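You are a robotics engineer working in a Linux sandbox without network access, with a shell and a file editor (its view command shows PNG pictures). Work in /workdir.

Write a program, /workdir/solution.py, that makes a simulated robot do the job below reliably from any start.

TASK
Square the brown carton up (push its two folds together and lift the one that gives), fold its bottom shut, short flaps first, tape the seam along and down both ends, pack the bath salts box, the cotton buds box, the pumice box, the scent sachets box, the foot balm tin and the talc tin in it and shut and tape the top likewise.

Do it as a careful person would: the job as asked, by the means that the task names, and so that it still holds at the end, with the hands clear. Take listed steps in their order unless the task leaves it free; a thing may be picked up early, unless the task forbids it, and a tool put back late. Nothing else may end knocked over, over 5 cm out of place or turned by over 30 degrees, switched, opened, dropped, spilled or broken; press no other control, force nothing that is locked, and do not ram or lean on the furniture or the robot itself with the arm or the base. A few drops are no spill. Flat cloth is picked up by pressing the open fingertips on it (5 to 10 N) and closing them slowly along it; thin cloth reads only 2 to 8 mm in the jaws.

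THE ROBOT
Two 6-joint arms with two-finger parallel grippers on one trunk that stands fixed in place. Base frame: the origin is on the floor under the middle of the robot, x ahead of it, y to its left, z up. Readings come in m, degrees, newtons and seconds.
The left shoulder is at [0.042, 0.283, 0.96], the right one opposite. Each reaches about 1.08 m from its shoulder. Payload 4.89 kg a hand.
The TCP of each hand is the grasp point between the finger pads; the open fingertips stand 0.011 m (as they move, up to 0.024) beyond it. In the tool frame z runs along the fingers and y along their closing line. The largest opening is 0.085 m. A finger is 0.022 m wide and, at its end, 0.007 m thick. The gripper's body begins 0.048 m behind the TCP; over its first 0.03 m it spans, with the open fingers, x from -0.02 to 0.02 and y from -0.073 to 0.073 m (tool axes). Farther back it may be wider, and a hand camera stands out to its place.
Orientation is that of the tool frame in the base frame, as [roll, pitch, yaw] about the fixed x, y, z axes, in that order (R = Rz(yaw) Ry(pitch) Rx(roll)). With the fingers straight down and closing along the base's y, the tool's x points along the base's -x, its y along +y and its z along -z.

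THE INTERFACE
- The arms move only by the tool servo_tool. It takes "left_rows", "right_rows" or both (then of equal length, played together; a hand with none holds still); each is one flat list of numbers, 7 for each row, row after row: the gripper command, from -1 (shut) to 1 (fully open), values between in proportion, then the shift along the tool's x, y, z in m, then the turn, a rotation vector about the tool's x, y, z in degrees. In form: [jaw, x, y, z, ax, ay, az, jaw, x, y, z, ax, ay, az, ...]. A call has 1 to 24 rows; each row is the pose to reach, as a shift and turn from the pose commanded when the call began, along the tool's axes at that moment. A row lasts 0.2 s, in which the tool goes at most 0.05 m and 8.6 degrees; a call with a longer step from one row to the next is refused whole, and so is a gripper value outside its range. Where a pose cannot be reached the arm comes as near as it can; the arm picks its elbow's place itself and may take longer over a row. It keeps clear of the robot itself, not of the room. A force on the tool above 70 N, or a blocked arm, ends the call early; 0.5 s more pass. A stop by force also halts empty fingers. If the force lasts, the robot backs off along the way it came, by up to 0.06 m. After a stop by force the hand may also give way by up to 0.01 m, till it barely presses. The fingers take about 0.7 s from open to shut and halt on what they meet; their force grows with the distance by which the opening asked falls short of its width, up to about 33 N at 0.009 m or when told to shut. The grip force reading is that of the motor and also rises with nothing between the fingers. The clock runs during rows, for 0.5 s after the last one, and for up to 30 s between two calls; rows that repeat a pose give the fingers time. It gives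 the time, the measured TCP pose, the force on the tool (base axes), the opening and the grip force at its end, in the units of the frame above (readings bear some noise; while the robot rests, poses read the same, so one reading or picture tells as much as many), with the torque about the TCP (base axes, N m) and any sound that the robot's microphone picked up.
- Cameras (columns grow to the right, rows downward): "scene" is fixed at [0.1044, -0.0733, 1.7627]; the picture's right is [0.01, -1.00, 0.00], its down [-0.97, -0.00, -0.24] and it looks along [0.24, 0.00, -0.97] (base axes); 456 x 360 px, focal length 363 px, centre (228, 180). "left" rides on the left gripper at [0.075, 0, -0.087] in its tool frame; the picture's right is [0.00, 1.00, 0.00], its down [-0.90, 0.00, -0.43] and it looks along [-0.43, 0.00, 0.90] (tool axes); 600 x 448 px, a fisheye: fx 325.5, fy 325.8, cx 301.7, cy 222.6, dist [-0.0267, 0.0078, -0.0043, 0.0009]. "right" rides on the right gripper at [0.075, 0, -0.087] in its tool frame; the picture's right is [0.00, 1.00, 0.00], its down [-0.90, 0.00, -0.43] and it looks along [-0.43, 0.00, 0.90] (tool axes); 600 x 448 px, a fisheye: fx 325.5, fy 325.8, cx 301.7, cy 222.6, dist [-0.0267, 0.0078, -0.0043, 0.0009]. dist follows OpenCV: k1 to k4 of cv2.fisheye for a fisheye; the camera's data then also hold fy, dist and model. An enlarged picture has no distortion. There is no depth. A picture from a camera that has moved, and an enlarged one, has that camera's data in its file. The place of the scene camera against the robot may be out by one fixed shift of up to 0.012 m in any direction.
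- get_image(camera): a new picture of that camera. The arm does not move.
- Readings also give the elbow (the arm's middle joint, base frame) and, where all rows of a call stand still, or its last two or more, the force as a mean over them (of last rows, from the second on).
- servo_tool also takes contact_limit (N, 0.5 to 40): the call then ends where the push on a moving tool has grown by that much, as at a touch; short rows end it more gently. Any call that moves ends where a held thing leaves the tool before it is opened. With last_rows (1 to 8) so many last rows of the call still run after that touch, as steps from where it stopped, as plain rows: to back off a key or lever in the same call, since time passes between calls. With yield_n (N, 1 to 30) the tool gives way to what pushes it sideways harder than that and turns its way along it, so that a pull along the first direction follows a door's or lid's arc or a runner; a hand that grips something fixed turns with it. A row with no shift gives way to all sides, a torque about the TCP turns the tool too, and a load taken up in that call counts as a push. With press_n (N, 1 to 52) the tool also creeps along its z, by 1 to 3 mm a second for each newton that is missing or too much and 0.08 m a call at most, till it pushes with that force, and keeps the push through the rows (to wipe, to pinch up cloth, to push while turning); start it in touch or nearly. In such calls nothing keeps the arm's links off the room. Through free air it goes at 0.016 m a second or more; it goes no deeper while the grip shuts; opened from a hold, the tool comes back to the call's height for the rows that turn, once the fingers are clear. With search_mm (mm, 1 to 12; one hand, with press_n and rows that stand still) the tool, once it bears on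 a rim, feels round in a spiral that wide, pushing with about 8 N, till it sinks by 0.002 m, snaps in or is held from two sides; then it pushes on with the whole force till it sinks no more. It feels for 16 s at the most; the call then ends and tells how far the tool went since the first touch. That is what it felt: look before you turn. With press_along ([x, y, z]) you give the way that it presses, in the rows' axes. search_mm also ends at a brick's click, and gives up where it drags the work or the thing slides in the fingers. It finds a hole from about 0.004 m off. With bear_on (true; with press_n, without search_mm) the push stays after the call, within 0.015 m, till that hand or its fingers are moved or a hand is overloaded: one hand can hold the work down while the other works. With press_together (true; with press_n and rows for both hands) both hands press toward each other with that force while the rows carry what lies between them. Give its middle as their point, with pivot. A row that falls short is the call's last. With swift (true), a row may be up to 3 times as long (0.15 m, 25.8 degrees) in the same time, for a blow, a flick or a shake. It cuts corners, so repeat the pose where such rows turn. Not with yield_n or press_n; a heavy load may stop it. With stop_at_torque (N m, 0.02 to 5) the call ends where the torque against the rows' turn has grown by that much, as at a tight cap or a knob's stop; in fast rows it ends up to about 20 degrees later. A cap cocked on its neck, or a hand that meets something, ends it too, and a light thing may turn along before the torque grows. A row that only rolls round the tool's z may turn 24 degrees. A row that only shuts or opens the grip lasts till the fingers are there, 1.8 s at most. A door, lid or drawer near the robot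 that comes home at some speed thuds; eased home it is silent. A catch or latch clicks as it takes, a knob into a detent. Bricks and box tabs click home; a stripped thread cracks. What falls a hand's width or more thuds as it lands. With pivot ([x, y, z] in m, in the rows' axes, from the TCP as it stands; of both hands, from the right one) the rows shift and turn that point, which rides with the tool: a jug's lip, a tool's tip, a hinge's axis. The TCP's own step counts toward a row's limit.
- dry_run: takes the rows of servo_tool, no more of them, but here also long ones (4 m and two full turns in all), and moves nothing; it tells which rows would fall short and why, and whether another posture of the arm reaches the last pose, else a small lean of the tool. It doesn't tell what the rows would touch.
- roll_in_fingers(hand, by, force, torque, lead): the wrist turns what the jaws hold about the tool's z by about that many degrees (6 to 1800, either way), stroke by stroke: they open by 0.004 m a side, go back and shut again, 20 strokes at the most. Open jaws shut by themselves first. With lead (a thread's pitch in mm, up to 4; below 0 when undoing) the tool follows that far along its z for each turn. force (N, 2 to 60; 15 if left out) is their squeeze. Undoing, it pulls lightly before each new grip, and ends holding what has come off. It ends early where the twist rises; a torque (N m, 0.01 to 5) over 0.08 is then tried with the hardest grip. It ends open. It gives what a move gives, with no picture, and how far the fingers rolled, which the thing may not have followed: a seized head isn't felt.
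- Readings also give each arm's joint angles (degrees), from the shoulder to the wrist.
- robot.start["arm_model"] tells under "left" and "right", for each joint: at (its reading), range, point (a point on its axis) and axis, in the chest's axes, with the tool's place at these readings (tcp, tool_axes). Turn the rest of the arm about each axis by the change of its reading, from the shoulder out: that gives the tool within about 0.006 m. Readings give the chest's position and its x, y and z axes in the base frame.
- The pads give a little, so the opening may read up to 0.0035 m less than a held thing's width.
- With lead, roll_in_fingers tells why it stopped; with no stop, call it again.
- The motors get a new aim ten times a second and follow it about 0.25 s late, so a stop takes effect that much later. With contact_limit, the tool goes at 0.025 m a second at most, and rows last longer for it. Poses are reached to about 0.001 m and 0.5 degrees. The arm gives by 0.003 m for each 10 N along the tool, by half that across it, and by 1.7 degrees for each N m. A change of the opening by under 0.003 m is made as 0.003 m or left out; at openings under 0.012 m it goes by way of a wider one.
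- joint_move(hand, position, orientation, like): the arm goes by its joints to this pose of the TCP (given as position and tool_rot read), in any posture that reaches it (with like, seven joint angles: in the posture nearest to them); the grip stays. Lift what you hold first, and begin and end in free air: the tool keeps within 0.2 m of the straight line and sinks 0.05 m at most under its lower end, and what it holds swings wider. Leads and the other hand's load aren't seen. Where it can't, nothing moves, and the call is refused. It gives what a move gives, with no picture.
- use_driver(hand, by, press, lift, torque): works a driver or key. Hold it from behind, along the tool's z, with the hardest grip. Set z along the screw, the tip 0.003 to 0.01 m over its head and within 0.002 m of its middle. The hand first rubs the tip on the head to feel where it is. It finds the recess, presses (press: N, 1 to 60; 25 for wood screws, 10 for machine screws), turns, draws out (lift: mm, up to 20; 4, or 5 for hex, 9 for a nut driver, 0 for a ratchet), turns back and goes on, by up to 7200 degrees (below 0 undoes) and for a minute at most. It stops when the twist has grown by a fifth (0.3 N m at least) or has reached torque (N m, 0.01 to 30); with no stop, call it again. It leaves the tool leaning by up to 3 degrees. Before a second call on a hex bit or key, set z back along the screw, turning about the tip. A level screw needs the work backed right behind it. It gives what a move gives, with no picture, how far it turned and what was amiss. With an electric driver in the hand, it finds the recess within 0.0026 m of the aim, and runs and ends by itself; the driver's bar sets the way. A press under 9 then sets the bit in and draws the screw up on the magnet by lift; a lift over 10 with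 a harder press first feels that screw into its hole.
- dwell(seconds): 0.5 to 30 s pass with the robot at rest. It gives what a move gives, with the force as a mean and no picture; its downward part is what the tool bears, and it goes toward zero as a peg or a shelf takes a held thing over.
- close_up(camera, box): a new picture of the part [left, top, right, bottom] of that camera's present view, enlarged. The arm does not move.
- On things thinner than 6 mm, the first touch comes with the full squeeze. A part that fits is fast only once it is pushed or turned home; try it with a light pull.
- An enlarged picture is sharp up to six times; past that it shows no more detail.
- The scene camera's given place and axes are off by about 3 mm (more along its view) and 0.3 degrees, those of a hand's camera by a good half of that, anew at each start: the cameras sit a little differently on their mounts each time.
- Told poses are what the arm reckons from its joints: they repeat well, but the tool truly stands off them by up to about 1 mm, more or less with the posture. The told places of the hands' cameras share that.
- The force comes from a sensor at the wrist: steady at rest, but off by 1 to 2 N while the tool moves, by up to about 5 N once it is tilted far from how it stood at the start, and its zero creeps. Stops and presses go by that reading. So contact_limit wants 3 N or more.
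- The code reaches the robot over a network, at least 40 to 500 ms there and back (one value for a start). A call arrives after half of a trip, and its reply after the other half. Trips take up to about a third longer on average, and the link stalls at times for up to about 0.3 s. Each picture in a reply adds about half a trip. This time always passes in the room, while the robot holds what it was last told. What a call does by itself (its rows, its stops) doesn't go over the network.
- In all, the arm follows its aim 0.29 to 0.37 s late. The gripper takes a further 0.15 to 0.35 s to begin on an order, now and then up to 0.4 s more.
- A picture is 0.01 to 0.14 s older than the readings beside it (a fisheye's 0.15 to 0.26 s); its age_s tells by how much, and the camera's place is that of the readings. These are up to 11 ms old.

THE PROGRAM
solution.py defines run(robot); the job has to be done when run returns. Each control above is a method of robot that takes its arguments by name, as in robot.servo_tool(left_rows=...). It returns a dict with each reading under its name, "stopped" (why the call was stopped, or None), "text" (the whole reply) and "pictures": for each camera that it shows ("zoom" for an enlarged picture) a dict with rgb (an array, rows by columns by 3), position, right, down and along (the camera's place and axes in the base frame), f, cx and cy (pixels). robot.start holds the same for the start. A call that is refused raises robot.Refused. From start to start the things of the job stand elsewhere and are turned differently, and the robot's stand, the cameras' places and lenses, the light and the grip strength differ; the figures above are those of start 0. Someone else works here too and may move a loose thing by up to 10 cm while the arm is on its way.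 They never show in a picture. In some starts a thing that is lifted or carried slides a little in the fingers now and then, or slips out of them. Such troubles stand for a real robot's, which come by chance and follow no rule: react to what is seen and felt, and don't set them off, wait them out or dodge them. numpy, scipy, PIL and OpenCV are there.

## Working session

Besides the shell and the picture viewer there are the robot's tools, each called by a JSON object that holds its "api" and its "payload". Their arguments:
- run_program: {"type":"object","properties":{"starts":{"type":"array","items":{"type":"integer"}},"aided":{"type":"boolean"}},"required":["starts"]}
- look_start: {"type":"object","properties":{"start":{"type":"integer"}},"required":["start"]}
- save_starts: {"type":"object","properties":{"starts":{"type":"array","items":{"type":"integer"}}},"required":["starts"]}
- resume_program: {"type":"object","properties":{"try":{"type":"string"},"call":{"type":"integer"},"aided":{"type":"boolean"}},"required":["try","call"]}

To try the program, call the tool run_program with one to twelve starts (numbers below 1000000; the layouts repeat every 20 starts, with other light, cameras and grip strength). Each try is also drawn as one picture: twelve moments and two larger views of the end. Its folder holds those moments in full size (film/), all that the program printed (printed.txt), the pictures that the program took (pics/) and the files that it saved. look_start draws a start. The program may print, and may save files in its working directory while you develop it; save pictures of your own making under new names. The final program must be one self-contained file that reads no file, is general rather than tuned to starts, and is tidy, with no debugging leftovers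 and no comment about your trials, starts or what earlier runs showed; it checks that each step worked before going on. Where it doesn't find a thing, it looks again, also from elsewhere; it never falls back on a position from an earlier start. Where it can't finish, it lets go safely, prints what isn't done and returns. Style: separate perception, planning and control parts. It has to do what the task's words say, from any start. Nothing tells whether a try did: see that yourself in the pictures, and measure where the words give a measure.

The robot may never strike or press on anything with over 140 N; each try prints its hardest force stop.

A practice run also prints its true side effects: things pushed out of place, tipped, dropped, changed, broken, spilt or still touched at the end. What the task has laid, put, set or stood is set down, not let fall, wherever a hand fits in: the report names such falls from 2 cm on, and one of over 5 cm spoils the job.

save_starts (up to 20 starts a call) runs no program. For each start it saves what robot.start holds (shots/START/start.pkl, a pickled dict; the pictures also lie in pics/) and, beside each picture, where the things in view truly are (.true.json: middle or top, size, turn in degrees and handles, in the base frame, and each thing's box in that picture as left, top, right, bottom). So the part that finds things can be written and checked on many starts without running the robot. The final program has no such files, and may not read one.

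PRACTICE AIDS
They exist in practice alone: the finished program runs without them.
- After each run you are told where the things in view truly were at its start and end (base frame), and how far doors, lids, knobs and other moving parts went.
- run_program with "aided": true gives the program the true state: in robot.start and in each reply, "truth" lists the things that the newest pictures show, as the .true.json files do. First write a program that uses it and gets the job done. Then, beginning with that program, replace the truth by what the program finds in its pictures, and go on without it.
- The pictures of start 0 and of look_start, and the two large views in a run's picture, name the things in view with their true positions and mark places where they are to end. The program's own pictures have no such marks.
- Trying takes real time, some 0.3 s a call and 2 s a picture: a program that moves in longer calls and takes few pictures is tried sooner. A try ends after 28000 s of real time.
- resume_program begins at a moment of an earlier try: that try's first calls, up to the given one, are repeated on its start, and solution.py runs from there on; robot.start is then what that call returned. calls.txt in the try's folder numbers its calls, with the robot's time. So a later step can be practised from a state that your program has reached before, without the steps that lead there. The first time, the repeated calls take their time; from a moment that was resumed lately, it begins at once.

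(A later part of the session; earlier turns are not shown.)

```bash
cd /workdir && cat src/s8_job.py
```

```text
# ======================================================================================
# Control: looking
# ======================================================================================

CARTON = "carton"
SURE = 0.6      # support from which a thing counts as found


class Scene:
    """What is known of the things, and the looking that keeps it up to date."""

    def __init__(self, rig):
        self.rig, self.board, self.carton = rig, None, None
        self.frames = {}        # of the rigid things that lie on the board

    def boxes(self, *without):
        if self.board is None:
            return [Box(pose((0.8, 0, BOARD_Z)), np.array([0.6, 1.0, 0.28]))]
        boxes = {name: rigid_box(name, frame) for name, frame in self.frames.items()}
        if self.carton:
            boxes[CARTON] = self.carton.box()
        return behind(self.board) + [box for name, box in boxes.items() if name not in without]

    def look(self, targets, distance, used, facing=None):
        """Pictures of a point for each hand, from directions that are not yet in used."""
        goals = dict.fromkeys(HANDS, PARKED)
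        for hand, target in targets.items():
            other = HANDS[hand == "left"]
            goals[hand], sight = viewpoint(hand, self.rig.joints(hand), target, facing[hand] if facing else Z, distance, used,
                                           self.boxes(), Arm(other, goals[other][None], MOST_OPEN))
            used.append(sight)
        self.rig.travel(goals, self.boxes(), dict.fromkeys(targets, MOST_OPEN))
        return [self.rig.view(hand, self.board) for hand in targets]

    def survey(self):
        """Find the board and everything on it."""
        self.rig.play([{hand: moved(key, max(0.0, 1.12 - key.tool[2, 3]) * Z) for hand, key in self.rig.aim.items()}])
        self.rig.travel(dict.fromkeys(HANDS, PARKED), self.boxes())
        overview = self.rig.view("scene", None)
        flat = search_flat([overview], pose((0.6, 0.1, BOARD_Z)), (0.45, 0.65)).thing
        self.board = find_board([overview], flat).thing
        overview.balance(self.board)
        self.frames[FLAT] = flat
        ends, used = {hand: apply(self.board, [0.27 * SIDE[hand] * Y])[0] for hand in HANDS}, []
        views = self.look(ends, 0.42, used) + self.look(ends, 0.42, used)
        self.board = find_rigid(views, BOARD_FACES, DARK, around(self.board, acrosses=(-0.08, -0.04, 0, 0.04, 0.08))).thing
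        for name in RIGID:
            found = search(views, self.board, name)
            self.frames[name] = found.thing
            if found.support < SURE:
                self.locate(name)
            if name not in GOODS:
                for view in views:
                    view.hide(apply(self.frames[name], RIGID[name].hull))

    def locate(self, name):
        """Find a rigid thing where it was last seen, or else anywhere on the board."""
        used = []
        for distance in (0.36, 0.45, 0.5):
            target = self.frames[name][:3, 3]
            hand = "left" if apply(np.linalg.inv(self.board), [target])[0, 1] > 0 else "right"
            if name == FLAT:
                views = self.look(dict.fromkeys(HANDS, target), distance + 0.06, used)
            else:
                views = self.look({hand: target}, distance, used) + self.look({hand: target}, distance, used)
            found = max(self.near(name, views), search(views, self.board, name), key=lambda found: found.merit)
            self.frames[name] = giving_fold_ahead(views, found.thing) if name == FLAT else found.thing
            if found.support > SURE:
                return
        raise Setback(f"the {name} is not to be seen")

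    def near(self, name, views):
        return find_rigid(views, RIGID[name].faces, RIGID[name].colour, [self.frames[name]] * 2)

    def confirm(self, name, *hands):
        """Check from where the hands hover that a thing still lies there, and refine its place."""
        found = self.near(name, [self.rig.view(hand, self.board) for hand in hands])
        shift, angle = apart(self.frames[name], found.thing)
        if found.support < SURE or shift > 0.015:
            return False
        self.frames[name] = found.thing
        return True

    def locate_carton(self, *others):
        """Find the opened carton, which is as expected or else in one of the other states."""
        used = []
        for wide in (False, True, True):
            views = self.look(dict.fromkeys(HANDS, self.carton.frame()[:3, 3]), 0.42 + 0.06 * wide, used)
            found = max((find_carton(views, carton, wide) for carton in (self.carton, *others)), key=lambda found: found.merit)
            if found.support > SURE:
                self.carton = found.thing
                return views
        raise Setback("the carton is not to be seen as it should be")

    def taped(self, views):
        """Whether the tape is seen on the seam and on both ends, in some pictures or in new ones."""
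        mouth, used = self.carton.mouth(), []
        ends = {hand: -SIDE[hand] * mouth[:3, 0] for hand in HANDS}
        for _ in range(2):
            views = views + self.look({hand: mouth[:3, 3] + 0.07 * end for hand, end in ends.items()}, 0.34, used, ends)
            if min(tape_seen(views, self.carton)) > 0.8:
                return True
        return False


# ======================================================================================
# Control: the job
# ======================================================================================

TRIES = 3
CLASP_FORCE, HOLD_FORCE, WALL_FORCE, TOP_FORCE, DRAG_FORCE = 15.0, 24.0, 5.0, 6.5, 7.0
AJAR = 90 * SPRING_BACK     # long flaps that were pressed shut and let go


class Job:
    def __init__(self, robot):
        self.rig = Rig(robot)
        self.scene = Scene(self.rig)
        self.gun_home = self.gun_grip = self.handle_looked = None
        self.packed = []
        self.set_down = None        # how to put back what a hand holds

    def run(self):
        scene = self.scene
        steps = [("find the things", self.survey), ("square the carton up", self.square),
                 ("turn its bottom up", lambda: self.turn(180, self.closing_steps())),
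                 ("fold the bottom's short flaps", self.fold_short_flaps), ("fold its long flaps", self.fold_long_flaps),
                 ("tape the bottom", self.tape),
                 ("turn the carton upright", lambda: self.turn(0, [self.packing_step()] + self.closing_steps())),
                 *[(f"pack the {name}", lambda name=name: self.pack(name)) for name in GOODS],
                 ("fold the top's short flaps", self.fold_short_flaps), ("fold its long flaps", self.fold_long_flaps),
                 ("tape the top", self.tape)]
        for index, (_, step) in enumerate(steps):
            trouble = self.attempt(step)
            if trouble:
                print(f"Stopped: {trouble}. Not done: " + "; ".join(title for title, _ in steps[index:]) + ".")
                break
        self.attempt(lambda: self.rig.travel(dict.fromkeys(HANDS, PARKED), scene.boxes()))

    def attempt(self, step):
        """Do a step, getting clear and looking anew after each setback. Gives the last trouble, if it failed."""
        trouble = None
        for _ in range(TRIES):
            try:
                if trouble and self.scene.carton:
                    self.scene.locate_carton()
                return step()
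            except (Setback, self.rig.robot.Refused) as setback:
                trouble = str(setback)
                self.get_clear()
        return trouble

    def get_clear(self):
        """Take the hands off the work and put back what they hold."""
        rig = self.rig
        try:
            rig.settle(*HANDS)
            rig.play([{hand: moved(key, opening=key.opening if rig.loads[hand] is not None else max(key.opening, 0.015))
                       for hand, key in rig.aim.items()}], rest=3)
            rig.play([{hand: moved(key, (key.tool[2, 3] < BOARD_Z + 0.25) * (0.1 * Z if rig.loads[hand] is not None else 0.05 * (Z - key.tool[:3, 2])))
                       for hand, key in rig.aim.items()}], step=0.015, rest=2)
            if self.set_down:
                self.set_down()
        except (Setback, rig.robot.Refused) as setback:
            print(f"While getting clear: {setback}")

    # ---- Common moves

    def pick_option(self, frame, options, own=None, without=()):
        option, room = choose(frame, options, self.scene.boxes(CARTON, *without), own)
        if room <= 0:
            raise Setback("the arms have no room")
        return option

    def approach(self, option, frame):
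        """Travel to an option's first row, with an idle hand out of the way. Gives its phases in the base frame."""
        openings = {hand: key.opening for hand, key in option.phases[0][0].items() if self.rig.loads[hand] is None}
        self.rig.travel({**dict.fromkeys(HANDS, PARKED), **first_joints(option, frame)}, self.scene.boxes(), openings)
        return [within(frame, phase) for phase in option.phases]

    def forces(self):
        return {hand: self.rig.force(hand) for hand in HANDS}

    def squeeze(self, free):
        """How hard the hands push toward each other, given what they read in free air."""
        inward = unit(self.rig.tool("right")[:3, 3] - self.rig.tool("left")[:3, 3])
        return np.mean([SIDE[hand] * (free[hand] - self.rig.force(hand)) @ inward for hand in HANDS])

    # ---- What the coming steps need

    def deepest_fold(self):
        """How far the short flaps can be bent in, so that they spring back no more than need be."""
        return 112 if self.packed else 142

    def closing_steps(self):
        boxes = self.scene.boxes(CARTON, *(GOODS if self.scene.carton.bottom[1] else ()))
        return [Step(MOUTH, [[short_flaps_option(0, self.deepest_fold())]], boxes), Step(MOUTH, [LONG_FLAPS_OPTIONS], boxes),
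                Step(MOUTH @ STROKE, taping_parts(self.gun_grip), boxes)]

    def packing_step(self):
        waiting = [name for name in GOODS if name not in self.packed]
        elbow_room = [Box(box.frame, box.half + (0.08, 0.08, 0)) for name in waiting for box in [rigid_box(name, self.scene.frames[name])]]
        stacks = {GOODS[name].place: place_options(name, "right", -HALF_HEIGHT) for name in waiting}
        return Step(pose(), list(stacks.values()), self.scene.boxes(CARTON) + elbow_room)

    def turning_step(self, carton, sense):
        parts = [carry_options(carton, carton._replace(roll=carton.roll + sense), hand) for hand in HANDS]
        return Step(np.linalg.inv(carton.frame()), parts, self.scene.boxes(CARTON))

    def make_way(self, steps):
        """Shift the carton if the first of the coming steps lacks room where it stands."""
        carton, scene = self.scene.carton, self.scene
        room = step_room([carton], steps[0])[0]
        if room < ENOUGH:
            plan = plan_carry(carton, carton, steps, scene.board, scene.boxes(CARTON), max(0.0, room + 0.003))
            if plan:
                self.carry(*plan)

    # ---- The steps

    def survey(self):
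        self.scene.survey()
        self.gun_home = self.scene.frames[GUN]
        self.gun_grip = plan_gun_grip(self.gun_home, self.scene.boxes(GUN))

    def square(self):
        rig, scene = self.rig, self.scene
        if scene.carton:
            return
        for _ in range(TRIES):
            scene.locate(FLAT)
            flat = scene.frames[FLAT]
            gives_left = (np.linalg.inv(scene.board) @ flat)[1, 0] > 0
            option = squaring_option(HANDS if gives_left else HANDS[::-1])
            shift = plan_drag(flat, option, scene.board, scene.boxes(FLAT))
            if not shift.any() or choose(flat, [option], scene.boxes(FLAT))[1] >= ENOUGH:
                break
            self.drag(shift)
        else:
            scene.locate(FLAT)
            flat = scene.frames[FLAT]
        _, beside, push, lift, lower, leave = self.approach(self.pick_option(flat, [option], without=[FLAT]), flat)
        rig.play([raised(beside[0], 0.015)], step=0.02)
        if rig.play(beside, step=0.004, rest=2, touch=6):
            raise Setback("something is in the way beside the carton")
        free = self.forces()
        rig.play(push, step=0.005, rest=2)
        if self.squeeze(free) < 3:
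            raise Setback("the folds are not between the hands")
        rig.play(lift + lower)
        middle = apply(flat, [0.047 * X])[0]
        scene.carton = Carton(*middle[:2], yaw_of(flat) + 180 * gives_left, 22, -90 if gives_left else 90, (0, 0), (0, 0))
        del scene.frames[FLAT]
        rig.play(leave, step=0.012)
        try:
            scene.locate_carton()
        except Setback:
            scene.carton, scene.frames[FLAT] = None, flat
            raise

    def drag(self, shift):
        rig, flat = self.rig, self.scene.frames[FLAT]
        option = self.pick_option(flat, drag_options(shift), without=[FLAT])
        self.approach(option, flat)
        hand, = option.bends
        free, touch = rig.force(hand), within(flat, option.phases[1])[0]
        rig.play([raised(touch, 0.008)], step=0.015)
        if not rig.play([raised(touch, -0.008)], step=0.002, touch=4):
            raise Setback("the flat carton is not felt")
        rig.bear(hand, DRAG_FORCE + free[2])
        rig.play([{hand: moved(rig.aim[hand], flat[:3, :3] @ shift)}], step=0.006, rest=1)
        self.scene.frames[FLAT] = flat @ pose(shift)
        rig.back_off(hand, 0.04 * Z)

    def turn(self, roll, steps):
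        """Roll the carton about its seam, a quarter at a time, toward a place that suits the coming steps."""
        scene = self.scene
        for _ in range(4):
            carton = scene.carton
            missing = (roll - carton.roll) % 360
            if not missing:
                return
            for sense in {90: (90,), 180: (90, -90), 270: (-90,)}[missing]:
                end = carton._replace(roll=carton.roll + sense)
                plan = plan_carry(carton, end, [self.turning_step(end, sense)] if missing == 180 else steps, scene.board, scene.boxes(CARTON))
                if plan:
                    self.carry(*plan)
                    break
            else:
                self.make_way([self.turning_step(carton, sense)])
        raise Setback("there is no room to turn the carton, or it does not stay turned")

    def carry(self, end, styles):
        rig, scene, start = self.rig, self.scene, self.scene.carton
        count = int(max(abs(end.roll - start.roll) / 5, *np.divide(apart(start.frame(), end.frame()), (0.012, 4)))) + 1
        rig.play(self.approach(carry_option(start, end, styles), pose())[1], step=0.02, rest=2)
        free, squeeze = self.forces(), 0.002
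        for _ in range(4):
            _, _, hold, carry, lower, leave = carry_option(start, end, styles, squeeze, count).phases
            rig.play(hold, step=0.005, rest=2)
            missing = CLASP_FORCE - self.squeeze(free)
            if abs(missing) < 3:
                break
            squeeze += 0.0002 * missing
        else:
            raise Setback("the carton is not between the hands")
        rig.play(carry)
        rig.play(lower, step=0.002)
        scene.carton = end
        rig.play(leave[:1], step=0.006)
        rig.play(leave[1:])
        scene.locate_carton(end._replace(roll=start.roll))

    def fold_short_flaps(self):
        rig, scene = self.rig, self.scene
        self.make_way(self.closing_steps())
        carton, deepest = scene.carton, self.deepest_fold()
        option = short_flaps_option(-carton.skew if carton.roll % 360 else carton.skew, deepest)
        _, beside, fold, leave = self.approach(self.pick_option(carton.mouth(), [option]), carton.mouth())
        rig.play(beside, step=0.02)
        if rig.play(fold, touch=30):
            raise Setback("the short flaps jam")
        rig.play(leave)
        scene.carton = carton.folded(deepest * SPRING_BACK, 0)._replace(skew=0)
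        scene.locate_carton(carton)
        if not scene.carton.upper()[0]:
            raise Setback("the short flaps stand up again")

    def fold_long_flaps(self):
        rig, scene = self.rig, self.scene
        self.make_way(self.closing_steps()[1:])
        carton = scene.carton
        option = self.pick_option(carton.mouth(), LONG_FLAPS_OPTIONS, solid(MOUTH))
        _, keep, pinch, fold, cross, push, let_go, press, leave = self.approach(option, carton.mouth())
        rig.play(keep, step=0.012)
        rig.play(pinch, rest=4)
        for rows, step, touch in ((fold, 0.01, 30), (cross, 0.02, None), (push, 0.01, 30), (let_go, 0.02, None), (press, 0.01, 35)):
            if rig.play(rows, step, touch=touch):
                raise Setback("the long flaps jam")
        rig.play(leave, step=0.012)
        scene.carton = carton.folded(85, AJAR)
        scene.locate_carton(carton)
        if not scene.carton.upper()[1]:
            raise Setback("the long flaps stand up again")

    def tape(self):
        scene = self.scene
        self.make_way(self.closing_steps()[2:])
        frame = scene.carton.mouth() @ STROKE
        _, holders, braces = taping_parts(self.gun_grip)
        holder, brace = (self.pick_option(frame, options, solid(MOUTH), [GUN]) for options in (holders, braces))
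        self.take_gun()
        ajar = scene.carton
        self.lay_strip(frame, holder, brace)
        self.put_gun_back()
        if not scene.taped(scene.locate_carton(ajar)):
            raise Setback("the tape does not cover the seam and both ends")

    def take_gun(self):
        rig, scene = self.rig, self.scene
        scene.locate(GUN)
        option = self.pick_option(scene.frames[GUN], gun_options(self.gun_grip), without=[GUN])
        self.approach(option, scene.frames[GUN])
        if not scene.confirm(GUN, "left"):
            raise Setback("the gun has moved")
        _, at, tip, lifted = (within(scene.frames[GUN], phase) for phase in option.phases)
        rig.play([raised(at[0], 0.03)], step=0.02)
        if rig.play(at, step=0.005, touch=8):
            raise Setback("something is in the way at the gun's handle")
        rig.grip("left", 0.0)
        if abs(rig.opening("left") - HANDLE_WIDTH) > 0.003:
            rig.grip("left", 0.055)
            raise Setback("the handle is not in the fingers")
        self.gun_home, self.handle_looked = scene.frames.pop(GUN), self.handle_looks()
        rig.loads["left"], rig.on_edge, self.set_down = option.load, True, self.put_gun_back
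        rig.play(tip)
        rig.play(lifted, step=0.015)

    def handle_looks(self):
        return handle_width(self.rig.view("left", None), self.rig.tool("left") @ self.gun_grip)

    def put_gun_back(self):
        rig = self.rig
        option, _ = choose(self.gun_home, gun_options(self.gun_grip), self.scene.boxes())
        ready, _, tip, lifted = option.phases
        tip = within(self.gun_home, [raised(row, 0.003) for row in tip[::-1]])
        self.approach(option._replace(phases=[lifted]), self.gun_home)
        rig.play(tip[:1], step=0.015)
        rig.play(tip)
        self.put_down("left", 0.055, 0.07)
        self.scene.frames[GUN] = self.gun_home

    def put_down(self, hand, opening, rise):
        """Lower what a hand holds till it is felt to stand, let go and rise."""
        rig = self.rig
        rig.play([{hand: moved(rig.aim[hand], -2 * HOVER * Z)}], step=0.002, touch=3.5)
        rig.loads[hand], rig.on_edge, self.set_down = None, False, None
        rig.grip(hand, opening)
        rig.play([{hand: moved(rig.aim[hand], rise * Z)}], step=0.02)

    def hold_down(self, key):
        """Bring the right hand down on the flaps and leave it pressing."""
        free = self.rig.force("right")
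        if self.rig.play([{"right": key}], step=0.012, touch=35):
            raise Setback("the flaps do not go down")
        self.rig.bear("right", HOLD_FORCE + free[2])

    def lay_strip(self, frame, holder, brace):
        """One strip, from low on the first end wall over the seam and down the other end wall."""
        rig = self.rig

        def roll(places, offset, push=0 * Z, rest=0):
            rig.play(within(frame @ pose(offset), [rolling(self.gun_grip, *place, push) for place in places]), 0.01, rest)
            if rig.opening("left") > HANDLE_WIDTH + 0.003:
                raise Setback("the gun turns in the fingers")

        def press(place, offset, push):
            """Feel for the face at place; gives how far it lies from where it was thought to be."""
            way, force = unit(push), np.linalg.norm(push)
            offset = offset - 0.003 * way
            roll([place], offset - 0.002 * way, rest=3)
            free = rig.force("left")
            for _ in range(7):
                roll([place], offset, push, rest=3)
                missing = force - (free - rig.force("left")) @ frame[:3, :3] @ way
                pried = rig.opening("left") > HANDLE_WIDTH + 0.0007
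                if -1.5 < missing < 1 + pried:
                    return offset
                offset = offset + way * np.clip(missing * way @ gun_give(place[2]) @ way, -0.003, 0.003)
            raise Setback("the roller does not meet the carton")

        phases = self.approach(holder, frame)
        if abs(self.handle_looks() - self.handle_looked) > 0.001:
            raise Setback("the gun has slid in the fingers")
        self.hold_down(phases[1][0]["right"])
        offset = press((-WALL_AT, -LEG, START_SLOPE), 0 * Z, WALL_FORCE * X)
        roll([(-WALL_AT, -0.005, START_SLOPE)], offset, WALL_FORCE * X)
        roll(FIRST_CORNER, offset)
        offset = press((TOP_START, TOP_AT, TOP_SLOPE), offset, -TOP_FORCE * Z)
        roll([(HAND_OVER, TOP_AT, TOP_SLOPE)], offset, -TOP_FORCE * Z)
        self.scene.carton = self.scene.carton.folded(90, 90)
        rig.back_off("right", 0.06 * Z)
        ready = moved(brace.style, 0.05 * Z)
        rig.travel({"right": inverse("right", frame @ ready.tool, brace.bends["right"])}, self.scene.boxes(), {"right": ready.opening})
        self.hold_down(Key(frame @ brace.style.tool, brace.style.opening))
        roll([(HAND_OVER, TOP_AT, TOP_SLOPE), (TOP_END, TOP_AT, LATE_SLOPE)], offset, -TOP_FORCE * Z)
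        roll(SECOND_CORNER, offset)
        offset = press((WALL_AT, WALL_TOP, END_SLOPE), offset * X, -WALL_FORCE * X)
        roll([(WALL_AT, -LEG, END_SLOPE)], offset, -WALL_FORCE * X)
        roll(TEARING, offset)
        rig.back_off("right", 0.05 * Z)

    def pack(self, name):
        rig, scene, good = self.rig, self.scene, GOODS[name]
        self.make_way([self.packing_step()])
        under = [GOODS[other].size[2] for other in self.packed if abs(GOODS[other].place - good.place) < 0.02]
        place = self.take_good(name, 2 * CARD - scene.carton.height() + sum(under))
        hand, = place.bends
        held = rig.aim[hand].opening
        [ready], [low], [over], _ = self.approach(place, scene.carton.frame())
        for shift in np.outer((0, 0.007, -0.007), scene.carton.frame()[:3, 0]):
            rig.play([{hand: moved(ready[hand], shift + min(0.0, rig.aim[hand].tool[2, 3] - ready[hand].tool[2, 3]) * Z, held)}], step=0.005)
            if not rig.play([{hand: moved(low[hand], shift, held)}], step=0.005, touch=5):
                rig.play([{hand: moved(over[hand], shift * good.round, held)}], step=0.003, touch=5)
                break
            rig.back_off(hand, HOVER * Z)
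        else:
            raise Setback(f"the {name} does not go down into the carton")
        if not rig.holds(hand):
            raise Setback(f"the {name} has slipped out of the fingers")
        self.put_down(hand, good.size[1] + 0.008, ready[hand].tool[2, 3] - low[hand].tool[2, 3])
        self.packed.append(name)

    def take_good(self, name, level):
        """Pick a good up; gives the option for placing it on a level of the carton."""
        rig, scene, (_, width, height) = self.rig, self.scene, GOODS[name].size
        for _ in range(TRIES):
            pick, place, room = plan_packing(name, scene.frames[name], scene.carton, level, scene.boxes(CARTON, name))
            if room <= 0:
                raise Setback(f"there is no room to take the {name}")
            hand, = pick.bends
            self.approach(pick, scene.frames[name])
            if scene.confirm(name, hand):
                break
            scene.locate(name)
        else:
            raise Setback(f"the {name} does not stay in its place")
        home = scene.frames[name]
        ready, [at], _ = (within(home, phase) for phase in pick.phases)
        rig.play(ready + [raised(at, height)], step=0.02)
        if rig.play([at], step=0.005, touch=6):
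            raise Setback(f"something is in the way at the {name}")
        rig.grip(hand, width - 0.004)
        if not rig.holds(hand):
            rig.grip(hand, at[hand].opening)
            raise Setback(f"the {name} is not in the fingers")

        def put_back():
            self.approach(pick, home)
            rig.play([{hand: moved(at[hand], HOVER * Z, rig.aim[hand].opening)}], step=0.015)
            self.put_down(hand, at[hand].opening, 0.07)
            scene.frames[name] = home

        del scene.frames[name]
        rig.loads[hand], self.set_down = carried(np.linalg.inv(pick.style.tool), good_balls(name)), put_back
        rig.play([{hand: moved(rig.aim[hand], 0.07 * Z)}], step=0.015)
        return place


def run(robot):
    Job(robot).run()
```

```bash
cd /workdir && cat build.py dev/wrap.py lg.sh fk.sh; ls; ls tmp dev
```

```text
#!/usr/bin/env python3
"""build.py final | build.py [from=RUN:STEP,RUN:STEP] [last=N] [halt=0/1] [extra=file]"""
import sys,glob,base64,pickle,py_compile
src=''.join(open(f).read() for f in sorted(glob.glob('src/s[1-8]_*.py')))
if sys.argv[1:]!=['final']:
    a=dict(x.split('=') for x in sys.argv[1:]); states=[(0,0,None)]
    for f in a['from'].split(',') if 'from' in a else []:
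        run,first=f.split(':'); d,=glob.glob('runs/%03d_*'%int(run)) if '_' not in run else ['runs/'+run]
        raw=open(f'{d}/state{first}.pkl','rb').read(); call=pickle.loads(raw)[-1]
        t=[float(l.split()[1]) for l in open(d+'/calls.txt') if l.split()[0]==str(call)][0]
        states.append((t,int(first),base64.b64encode(raw).decode())); print('resume',d,'call',call)
    src+='\nLAST, HALT, STATES = %s, %s, %r\n'%(a.get('last',99),a.get('halt',0),states)+open('dev/wrap.py').read()
    if 'extra' in a: src+=open(a['extra']).read()
open('solution.py','w').write(src); py_compile.compile('solution.py')


# ---- development wrapper
import pickle, base64, sys, time, traceback, json
np.set_printoptions(precision=1, suppress=True, linewidth=200)
_log = open("log.txt", "w")
_job = None
def log(*a):
    _log.write("%d %.0f " % (Spy.calls, Spy.time) + " ".join(str(x) for x in a) + "\n"); _log.flush()
def mm(v): return np.round(np.asarray(v) * 1e3, 1)
class Spy:
    calls, time, truth, last = 0, 0, {}, None
    def __init__(s, robot): s.robot, s.start, s.Refused = robot, robot.start, robot.Refused
    def __getattr__(s, name):
        def call(**kw):
            r = getattr(s.robot, name)(**kw); Spy.calls += 1; Spy.time = r.get("time_s", Spy.time); Spy.last = r
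            for t in r.get("truth") or []: Spy.truth[t["name"]] = dict(t, call=Spy.calls)
            for l in r["text"].split("\n"):
                if not l.startswith(("left_", "right_", "time_s", "chest", "left joints", "right joints", "stops so far", "taken", "hardest press", "heard: rip")) or "snap" in l: log("  MSG", l[:230])
            return r
        return call
def caller():
    return "/".join(f.name for f in traceback.extract_stack()[:-2] if f.name not in ("_run_module_as_main", "_run_code", "run", "attempt", "<lambda>", "<module>", "_attempt", "_w", "<genexpr>"))[-45:]
_play = Rig.play
def play(self, rows, step=ROW_SHIFT, rest=0, touch=None):
    try: return _play(self, rows, step, rest, touch)
    finally:
        c = caller()
        if "follow" not in c:
            log(c, *["%s z%.0f e%.1f F%s T%s o%.1f g%.0f" % (h[0], self.tool(h)[2, 3] * 1e3, apart(self.tool(h), self.aim[h].tool)[0] * 1e3, self.force(h), np.round(np.array(self.reading[h + "_wrist_torque"]) * 10, 1), self.opening(h) * 1e3, self.reading[h + "_grasp_force"]) for h in HANDS if any(h in r for r in rows)])
Rig.play = play
_follow = Rig.follow
def follow(self, path, openings):
    ok = _follow(self, path, openings)
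    cross = [h for i, h in enumerate(HANDS) if path[:, i, 4].min() * path[:, i, 4].max() < 0]
    if cross or not ok: log("  route", "ok" if ok else "OFF", "crossing", cross, np.array([self.joints(h) for h in HANDS]).ravel() - path[-1].ravel())
    return ok
Rig.follow = follow
_view = Rig.view
def view(self, camera, board):
    v = _view(self, camera, board); sc = _job.scene
    pickle.dump(dict(picture=Spy.last["pictures"][camera], balls=np.concatenate([self.arm(h).balls[0] for h in HANDS]), board=board, truth=Spy.last.get("truth"), who=caller(),
                     carton=tuple(sc.carton) if sc.carton else None, frames=dict(sc.frames), packed=list(_job.packed)), open("v%04d.pkl" % Spy.calls, "wb"))
    return v
Rig.view = view
def true_carton():
    T = {k: v for k, v in Spy.truth.items() if v["call"] >= Spy.calls - 1}; g = lambda n: np.array(T["brown carton" + n]["centre"]) if "brown carton" + n in T else None
    s = ""
    for a, b in ((" left wall", " right wall"), ("", " back wall")):
        if g(a) is not None and g(b) is not None: d = g(a) - g(b); s += " c%s dir %.1f" % (mm((g(a) + g(b)) / 2), np.degrees(np.arctan2(d[1], d[0])))
    return s + " " + " ".join("%s=%.0f" % ("".join({"back": "k", "bottom": "B"}.get(w, w[0]) for w in k.split()[2:]), v["now"]) for k, v in sorted(T.items()) if "now" in v and k.startswith("brown"))
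def described(name, frame):
    t = Spy.truth.get("red tape gun" if name == GUN else name)
    s = "%s %s %.1f" % (name, mm(frame[:2, 3]), yaw_of(frame))
    return s + (" err %s %.1f" % (mm(frame[:2, 3] - t["centre"][:2]), (yaw_of(frame) - t["yaw"] + 90) % 180 - 90) if t else "")
def spy_on(name, say):
    inner = globals()[name]
    def _w(*a, **k):
        t0 = time.process_time(); r = inner(*a, **k); s = say(r, *a)
        if s: log(name, s, "(%.1fs)" % (time.process_time() - t0))
        return r
    globals()[name] = _w
spy_on("find_carton", lambda r, v, c, *a: "sup %.2f merit %.2f %s yaw %.1f skew %.1f roll %d %s %s moved %s | %s" % (r.support, r.merit, mm(r.thing[:2]), r.thing.yaw, r.thing.skew, c.roll, np.int32(c.top), np.int32(c.bottom), mm(np.subtract(r.thing[:2], c[:2])), true_carton()))
spy_on("search", lambda r, v, b, n: "sup %.2f %s" % (r.support, described(n, r.thing)))
spy_on("plan_carry", lambda r, *a: "None" if not r else "%s %.0f roll %d %s" % (mm(r[0][:2]), r[0].yaw, r[0].roll, np.int32(list(r[1].values())).tolist()))
spy_on("plan_packing", lambda r, n, *a: "%s %s room %.0f lean %.0f" % (n, list(r[0].bends), r[2] * 1e3, np.degrees(np.arcsin(-r[0].style.tool[0, 2]))))
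spy_on("handle_width", lambda r, *a: str(mm(r)))
spy_on("tape_seen", lambda r, *a: str(np.round(r, 2).tolist()))
_near = Scene.near
def near(self, name, views):
    r = _near(self, name, views); log("near sup %.2f" % r.support, described(name, r.thing)); return r
Scene.near = near
_clear = Job.get_clear
def get_clear(self):
    log("SETBACK", traceback.format_exc().splitlines()[-1], [f.name for f in traceback.extract_tb(sys.exc_info()[2])][1:])
    if HALT: raise SystemExit
    _clear(self)
Job.get_clear = get_clear
_attempt = Job.attempt
def attempt(self, step, n=[-1]):
    n[0] += 1; sc = self.scene
    _, FIRST, STATE = min(STATES, key=lambda s: abs(s[0] - self.rig.robot.start["time_s"]))
    if n[0] < FIRST: return None
    if n[0] == FIRST and STATE:
        sc.board, sc.frames, c, self.gun_home, g, self.packed, Spy.calls = pickle.loads(base64.b64decode(STATE))
        sc.carton = Carton(*c) if c else None
        self.gun_grip = g[0]
    if self.gun_grip is not None: pickle.dump((sc.board, sc.frames, tuple(sc.carton) if sc.carton else None, self.gun_home, (self.gun_grip, 1), self.packed, Spy.calls), open("state%d.pkl" % n[0], "wb"))
    log("=== STEP", n[0])
    if n[0] > LAST: raise SystemExit
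    return _attempt(self, step)
Job.attempt = attempt
def run(robot):
    global _job
    _job = Job(Spy(robot))
    try: _job.run()
    except SystemExit: log("halted")
    except Exception: log(traceback.format_exc()); raise
#!/bin/bash
# lg.sh RUN(or last) [grep -v pattern]
d=$( [ "$1" = last ] && ls -d runs/* | tail -1 || ls -d runs/$1* ); 
sed -e 's/the commanded pose.*//; s/ (0\.[0-9]s)//; s/tape\/lay_strip\///; s/the force on the tool changed by as much as was asked/TOUCH/; s/  */ /g; s/\[ /[/g' $d/log.txt | grep -v "route ok\|${2:-@@@}" | cut -c1-${3:-190}
#!/bin/bash
export OMP_NUM_THREADS=1 OPENBLAS_NUM_THREADS=1
timeout 570 python3 tmp/fake.py $1 > tmp/f1.txt 2>&1 &  timeout 570 python3 tmp/fake.py $2 > tmp/f2.txt 2>&1; wait
cat tmp/f1.txt tmp/f2.txt | grep -v "room 2[0-9]\|room 1[0-9]\|^  File\|^    [a-z~^]\| drag \[" | cut -c1-170 | head -${3:-100}
__pycache__
build.py
dev
fk.sh
last.sh
lg.sh
mk.sh
pics
runs
shots
solution.py
src
start0
tmp
tools_montage.py
dev:
base.py
e1.py
e10.py
e11.py
e12.py
e13.py
e14.py
e15.py
e16.py
e17.py
e2.py
e3.py
e4.py
e5.py
e6.py
e7.py
e8.py
e9.py
fl.py
gun.py
kin.py
sq.py
tp.py
vis.py
wrap.py
x_gun.py
x_insp.py

tmp:
P.py
a.py
a1.py
bf.json
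col.py
d1.py
ed.py
ex2.py
ex3.py
ex4.py
ex5.py
ex6.py
explore.py
f1.txt
f2.txt
fake.py
g1.py
h1.py
layouts.json
lib.py
m.png
m2.png
o1.txt
o2.txt
pt.py
pt1.py
src_v0
t.py
tab.py
vw.py
why.py
```

```bash
cd /workdir
./lg.sh 039 "@@@" 220 | tail -60; cat tmp/ed.py; cat dev/x_insp.py
```

```text
86 0 === STEP 5
92 234 near sup 0.78 tape gun [902.3 327.4] -47.5 err [-1.7 -1.6] -0.5
92 234 search sup 0.78 tape gun [902.3 327.4] -47.5 err [-1.7 -1.6] -0.5
94 237 near sup 0.78 tape gun [900.4 328.6] -47.3 err [-3.6 -0.4] -0.3
95 238 tape/take_gun l z807 e0.4 F[0.6 -0.6 -0.2] T[1. 0.8 0. ] o55.1 g0
96 240 tape/take_gun l z777 e0.3 F[-0.4 0. 0.4] T[0.1 -0.6 0.1] o55.1 g0
97 242 tape/take_gun/grip l z777 e0.3 F[0.3 -0.4 0.4] T[-0.1 -0.6 0.2] o22.1 g29
98 242 handle_width 20.3
99 247 tape/take_gun l z831 e0.6 F[0.6 1.4 -3.7] T[0.9 3. 0.3] o22.1 g29
100 248 tape/take_gun l z900 e0.7 F[0.1 2.5 -3.2] T[0.8 2.5 1.4] o22.1 g29
103 257 handle_width 20.2
104 261 hold_down r z947 e5.7 F[-1.2 -0.8 10. ] T[-0.6 0. 0.1] o83.2 g5
106 266 press/roll l z983 e0.6 F[0.9 2.7 -4.7] T[-1. 0.4 -3. ] o22.1 g28
107 267 press/roll l z987 e2.5 F[-2.3 -0.4 -5.2] T[-4.8 3.6 -3.1] o22.1 g29
108 269 roll l z1037 e2.4 F[-2.3 0.1 -5.7] T[-5.2 4.2 -3.1] o22.1 g29
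109 273 roll l z1091 e0.5 F[0.7 2.3 -2.5] T[1.1 -2.9 -2.8] o22.1 g28
110 274 press/roll l z1092 e1.2 F[0.6 2.9 -4.8] T[-0.5 -0.3 -2.9] o22.1 g29
111 276 press/roll l z1087 e2.4 F[0.5 2.1 2.7] T[5. -6.5 -2.6] o22.1 g29
112 278 roll l z1087 e2.5 F[0.5 2.1 1.7] T[3.1 -6.5 -3.3] o22.1 g29
113 279 MSG stopped in row 3 (right hand): the held thing left the tool; 
114 281 back_off r z995 e0.5 F[0.2 0.8 -0.9] T[-1.2 0.3 0. ] o79.6 g0
117 290 hold_down r z953 e0.4 F[-1.2 0. -0.5] T[-0.2 0.6 -0.2] o21.3 g0
119 299 roll l z1109 e2.3 F[-0.2 2.5 1.9] T[2.7 -4.7 -3. ] o22.1 g29
121 308 roll l z1026 e1.5 F[3.7 5.6 -5.8] T[3.9 -7.6 -3.2] o22.1 g28
122 309 press/roll l z1023 e1.6 F[3.4 5.2 -5.3] T[3.8 -6.6 -2.6] o22.1 g29
123 311 press/roll l z1027 e2.5 F[6.4 8.8 -4.5] T[7.4 -8.9 -4.1] o22.9 g29
124 312 roll l z986 e2.2 F[5.2 8. -4.2] T[7.4 -8.3 -2.3] o22.9 g29
125 318 MSG heard: snap
126 319 roll l z1124 e0.3 F[1. 3.1 -5.8] T[0.7 -3.5 -3.6] o22.4 g29
127 321 back_off r z992 e9.9 F[-0.1 -0.5 -2.2] T[1. 1.5 -0.6] o21.3 g0
130 330 tape/put_gun_back l z833 e0.7 F[-0.1 2.7 -2.9] T[1.1 2.5 1.9] o22.1 g29
131 334 tape/put_gun_back l z780 e0.7 F[0.3 0.8 -2.1] T[-1.4 1.1 0.8] o22.1 g29
132 336 MSG stopped in row 6 (left hand): TOUCH; 
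132 336 tape/put_gun_back l z776 e0.0 F[0.1 -0.6 -3.1] T[0.6 1.5 0. ] o22.1 g29
133 338 tape/put_gun_back/grip l z776 e0.1 F[-0.4 -0.2 0.7] T[0.2 -0.5 -0.1] o55.6 g0
134 339 tape/put_gun_back l z847 e0.9 F[-0.5 -0.7 -0.6] T[1.1 -0.7 -0.3] o55.6 g0
137 343 find_carton sup 0.84 merit 3.85 [587.2 130.4] yaw -134.9 skew 0.0 roll -180 [0 0] [90 90] moved [1.1 1. ] | c[587.5 130.5 874. ] dir 45.4 c[587.5 130.5 874. ] dir 133.9 kBf=90 kw=91 fBf=90 lBf=90 lw=89 rBf=90 rtf
137 343 find_carton sup 0.72 merit 3.16 [586.8 130.1] yaw -134.8 skew 0.0 roll -180 [0 0] [85 51] moved [0.8 0.7] | c[587.5 130.5 874. ] dir 45.4 c[587.5 130.5 874. ] dir 133.9 kBf=90 kw=91 fBf=90 lBf=90 lw=89 rBf=90 rtf
137 343 === STEP 6
137 343 halted
def sub(p,a,b,n=1):
    s=open(p).read(); assert s.count(a)>=1,(p,a); open(p,'w').write(s.replace(a,b) if n==0 else s.replace(a,b,n))
def cut(p,a,b,new):
    s=open(p).read(); i=s.index(a); j=s.index(b,i); open(p,'w').write(s[:i]+new+s[j:])
S1,S2,S3,S4,S5,S6,S7,S8=['/workdir/src/'+f for f in 's1_geom.py s2_things.py s3_see.py s4_arm.py s5_moves.py s6_plan.py s7_rig.py s8_job.py'.split()]

_turn = Job.turn
def turn(self, roll, steps):
    if roll == 0: log("taped", self.scene.taped([]))
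    _turn(self, roll, steps)
Job.turn = turn
```

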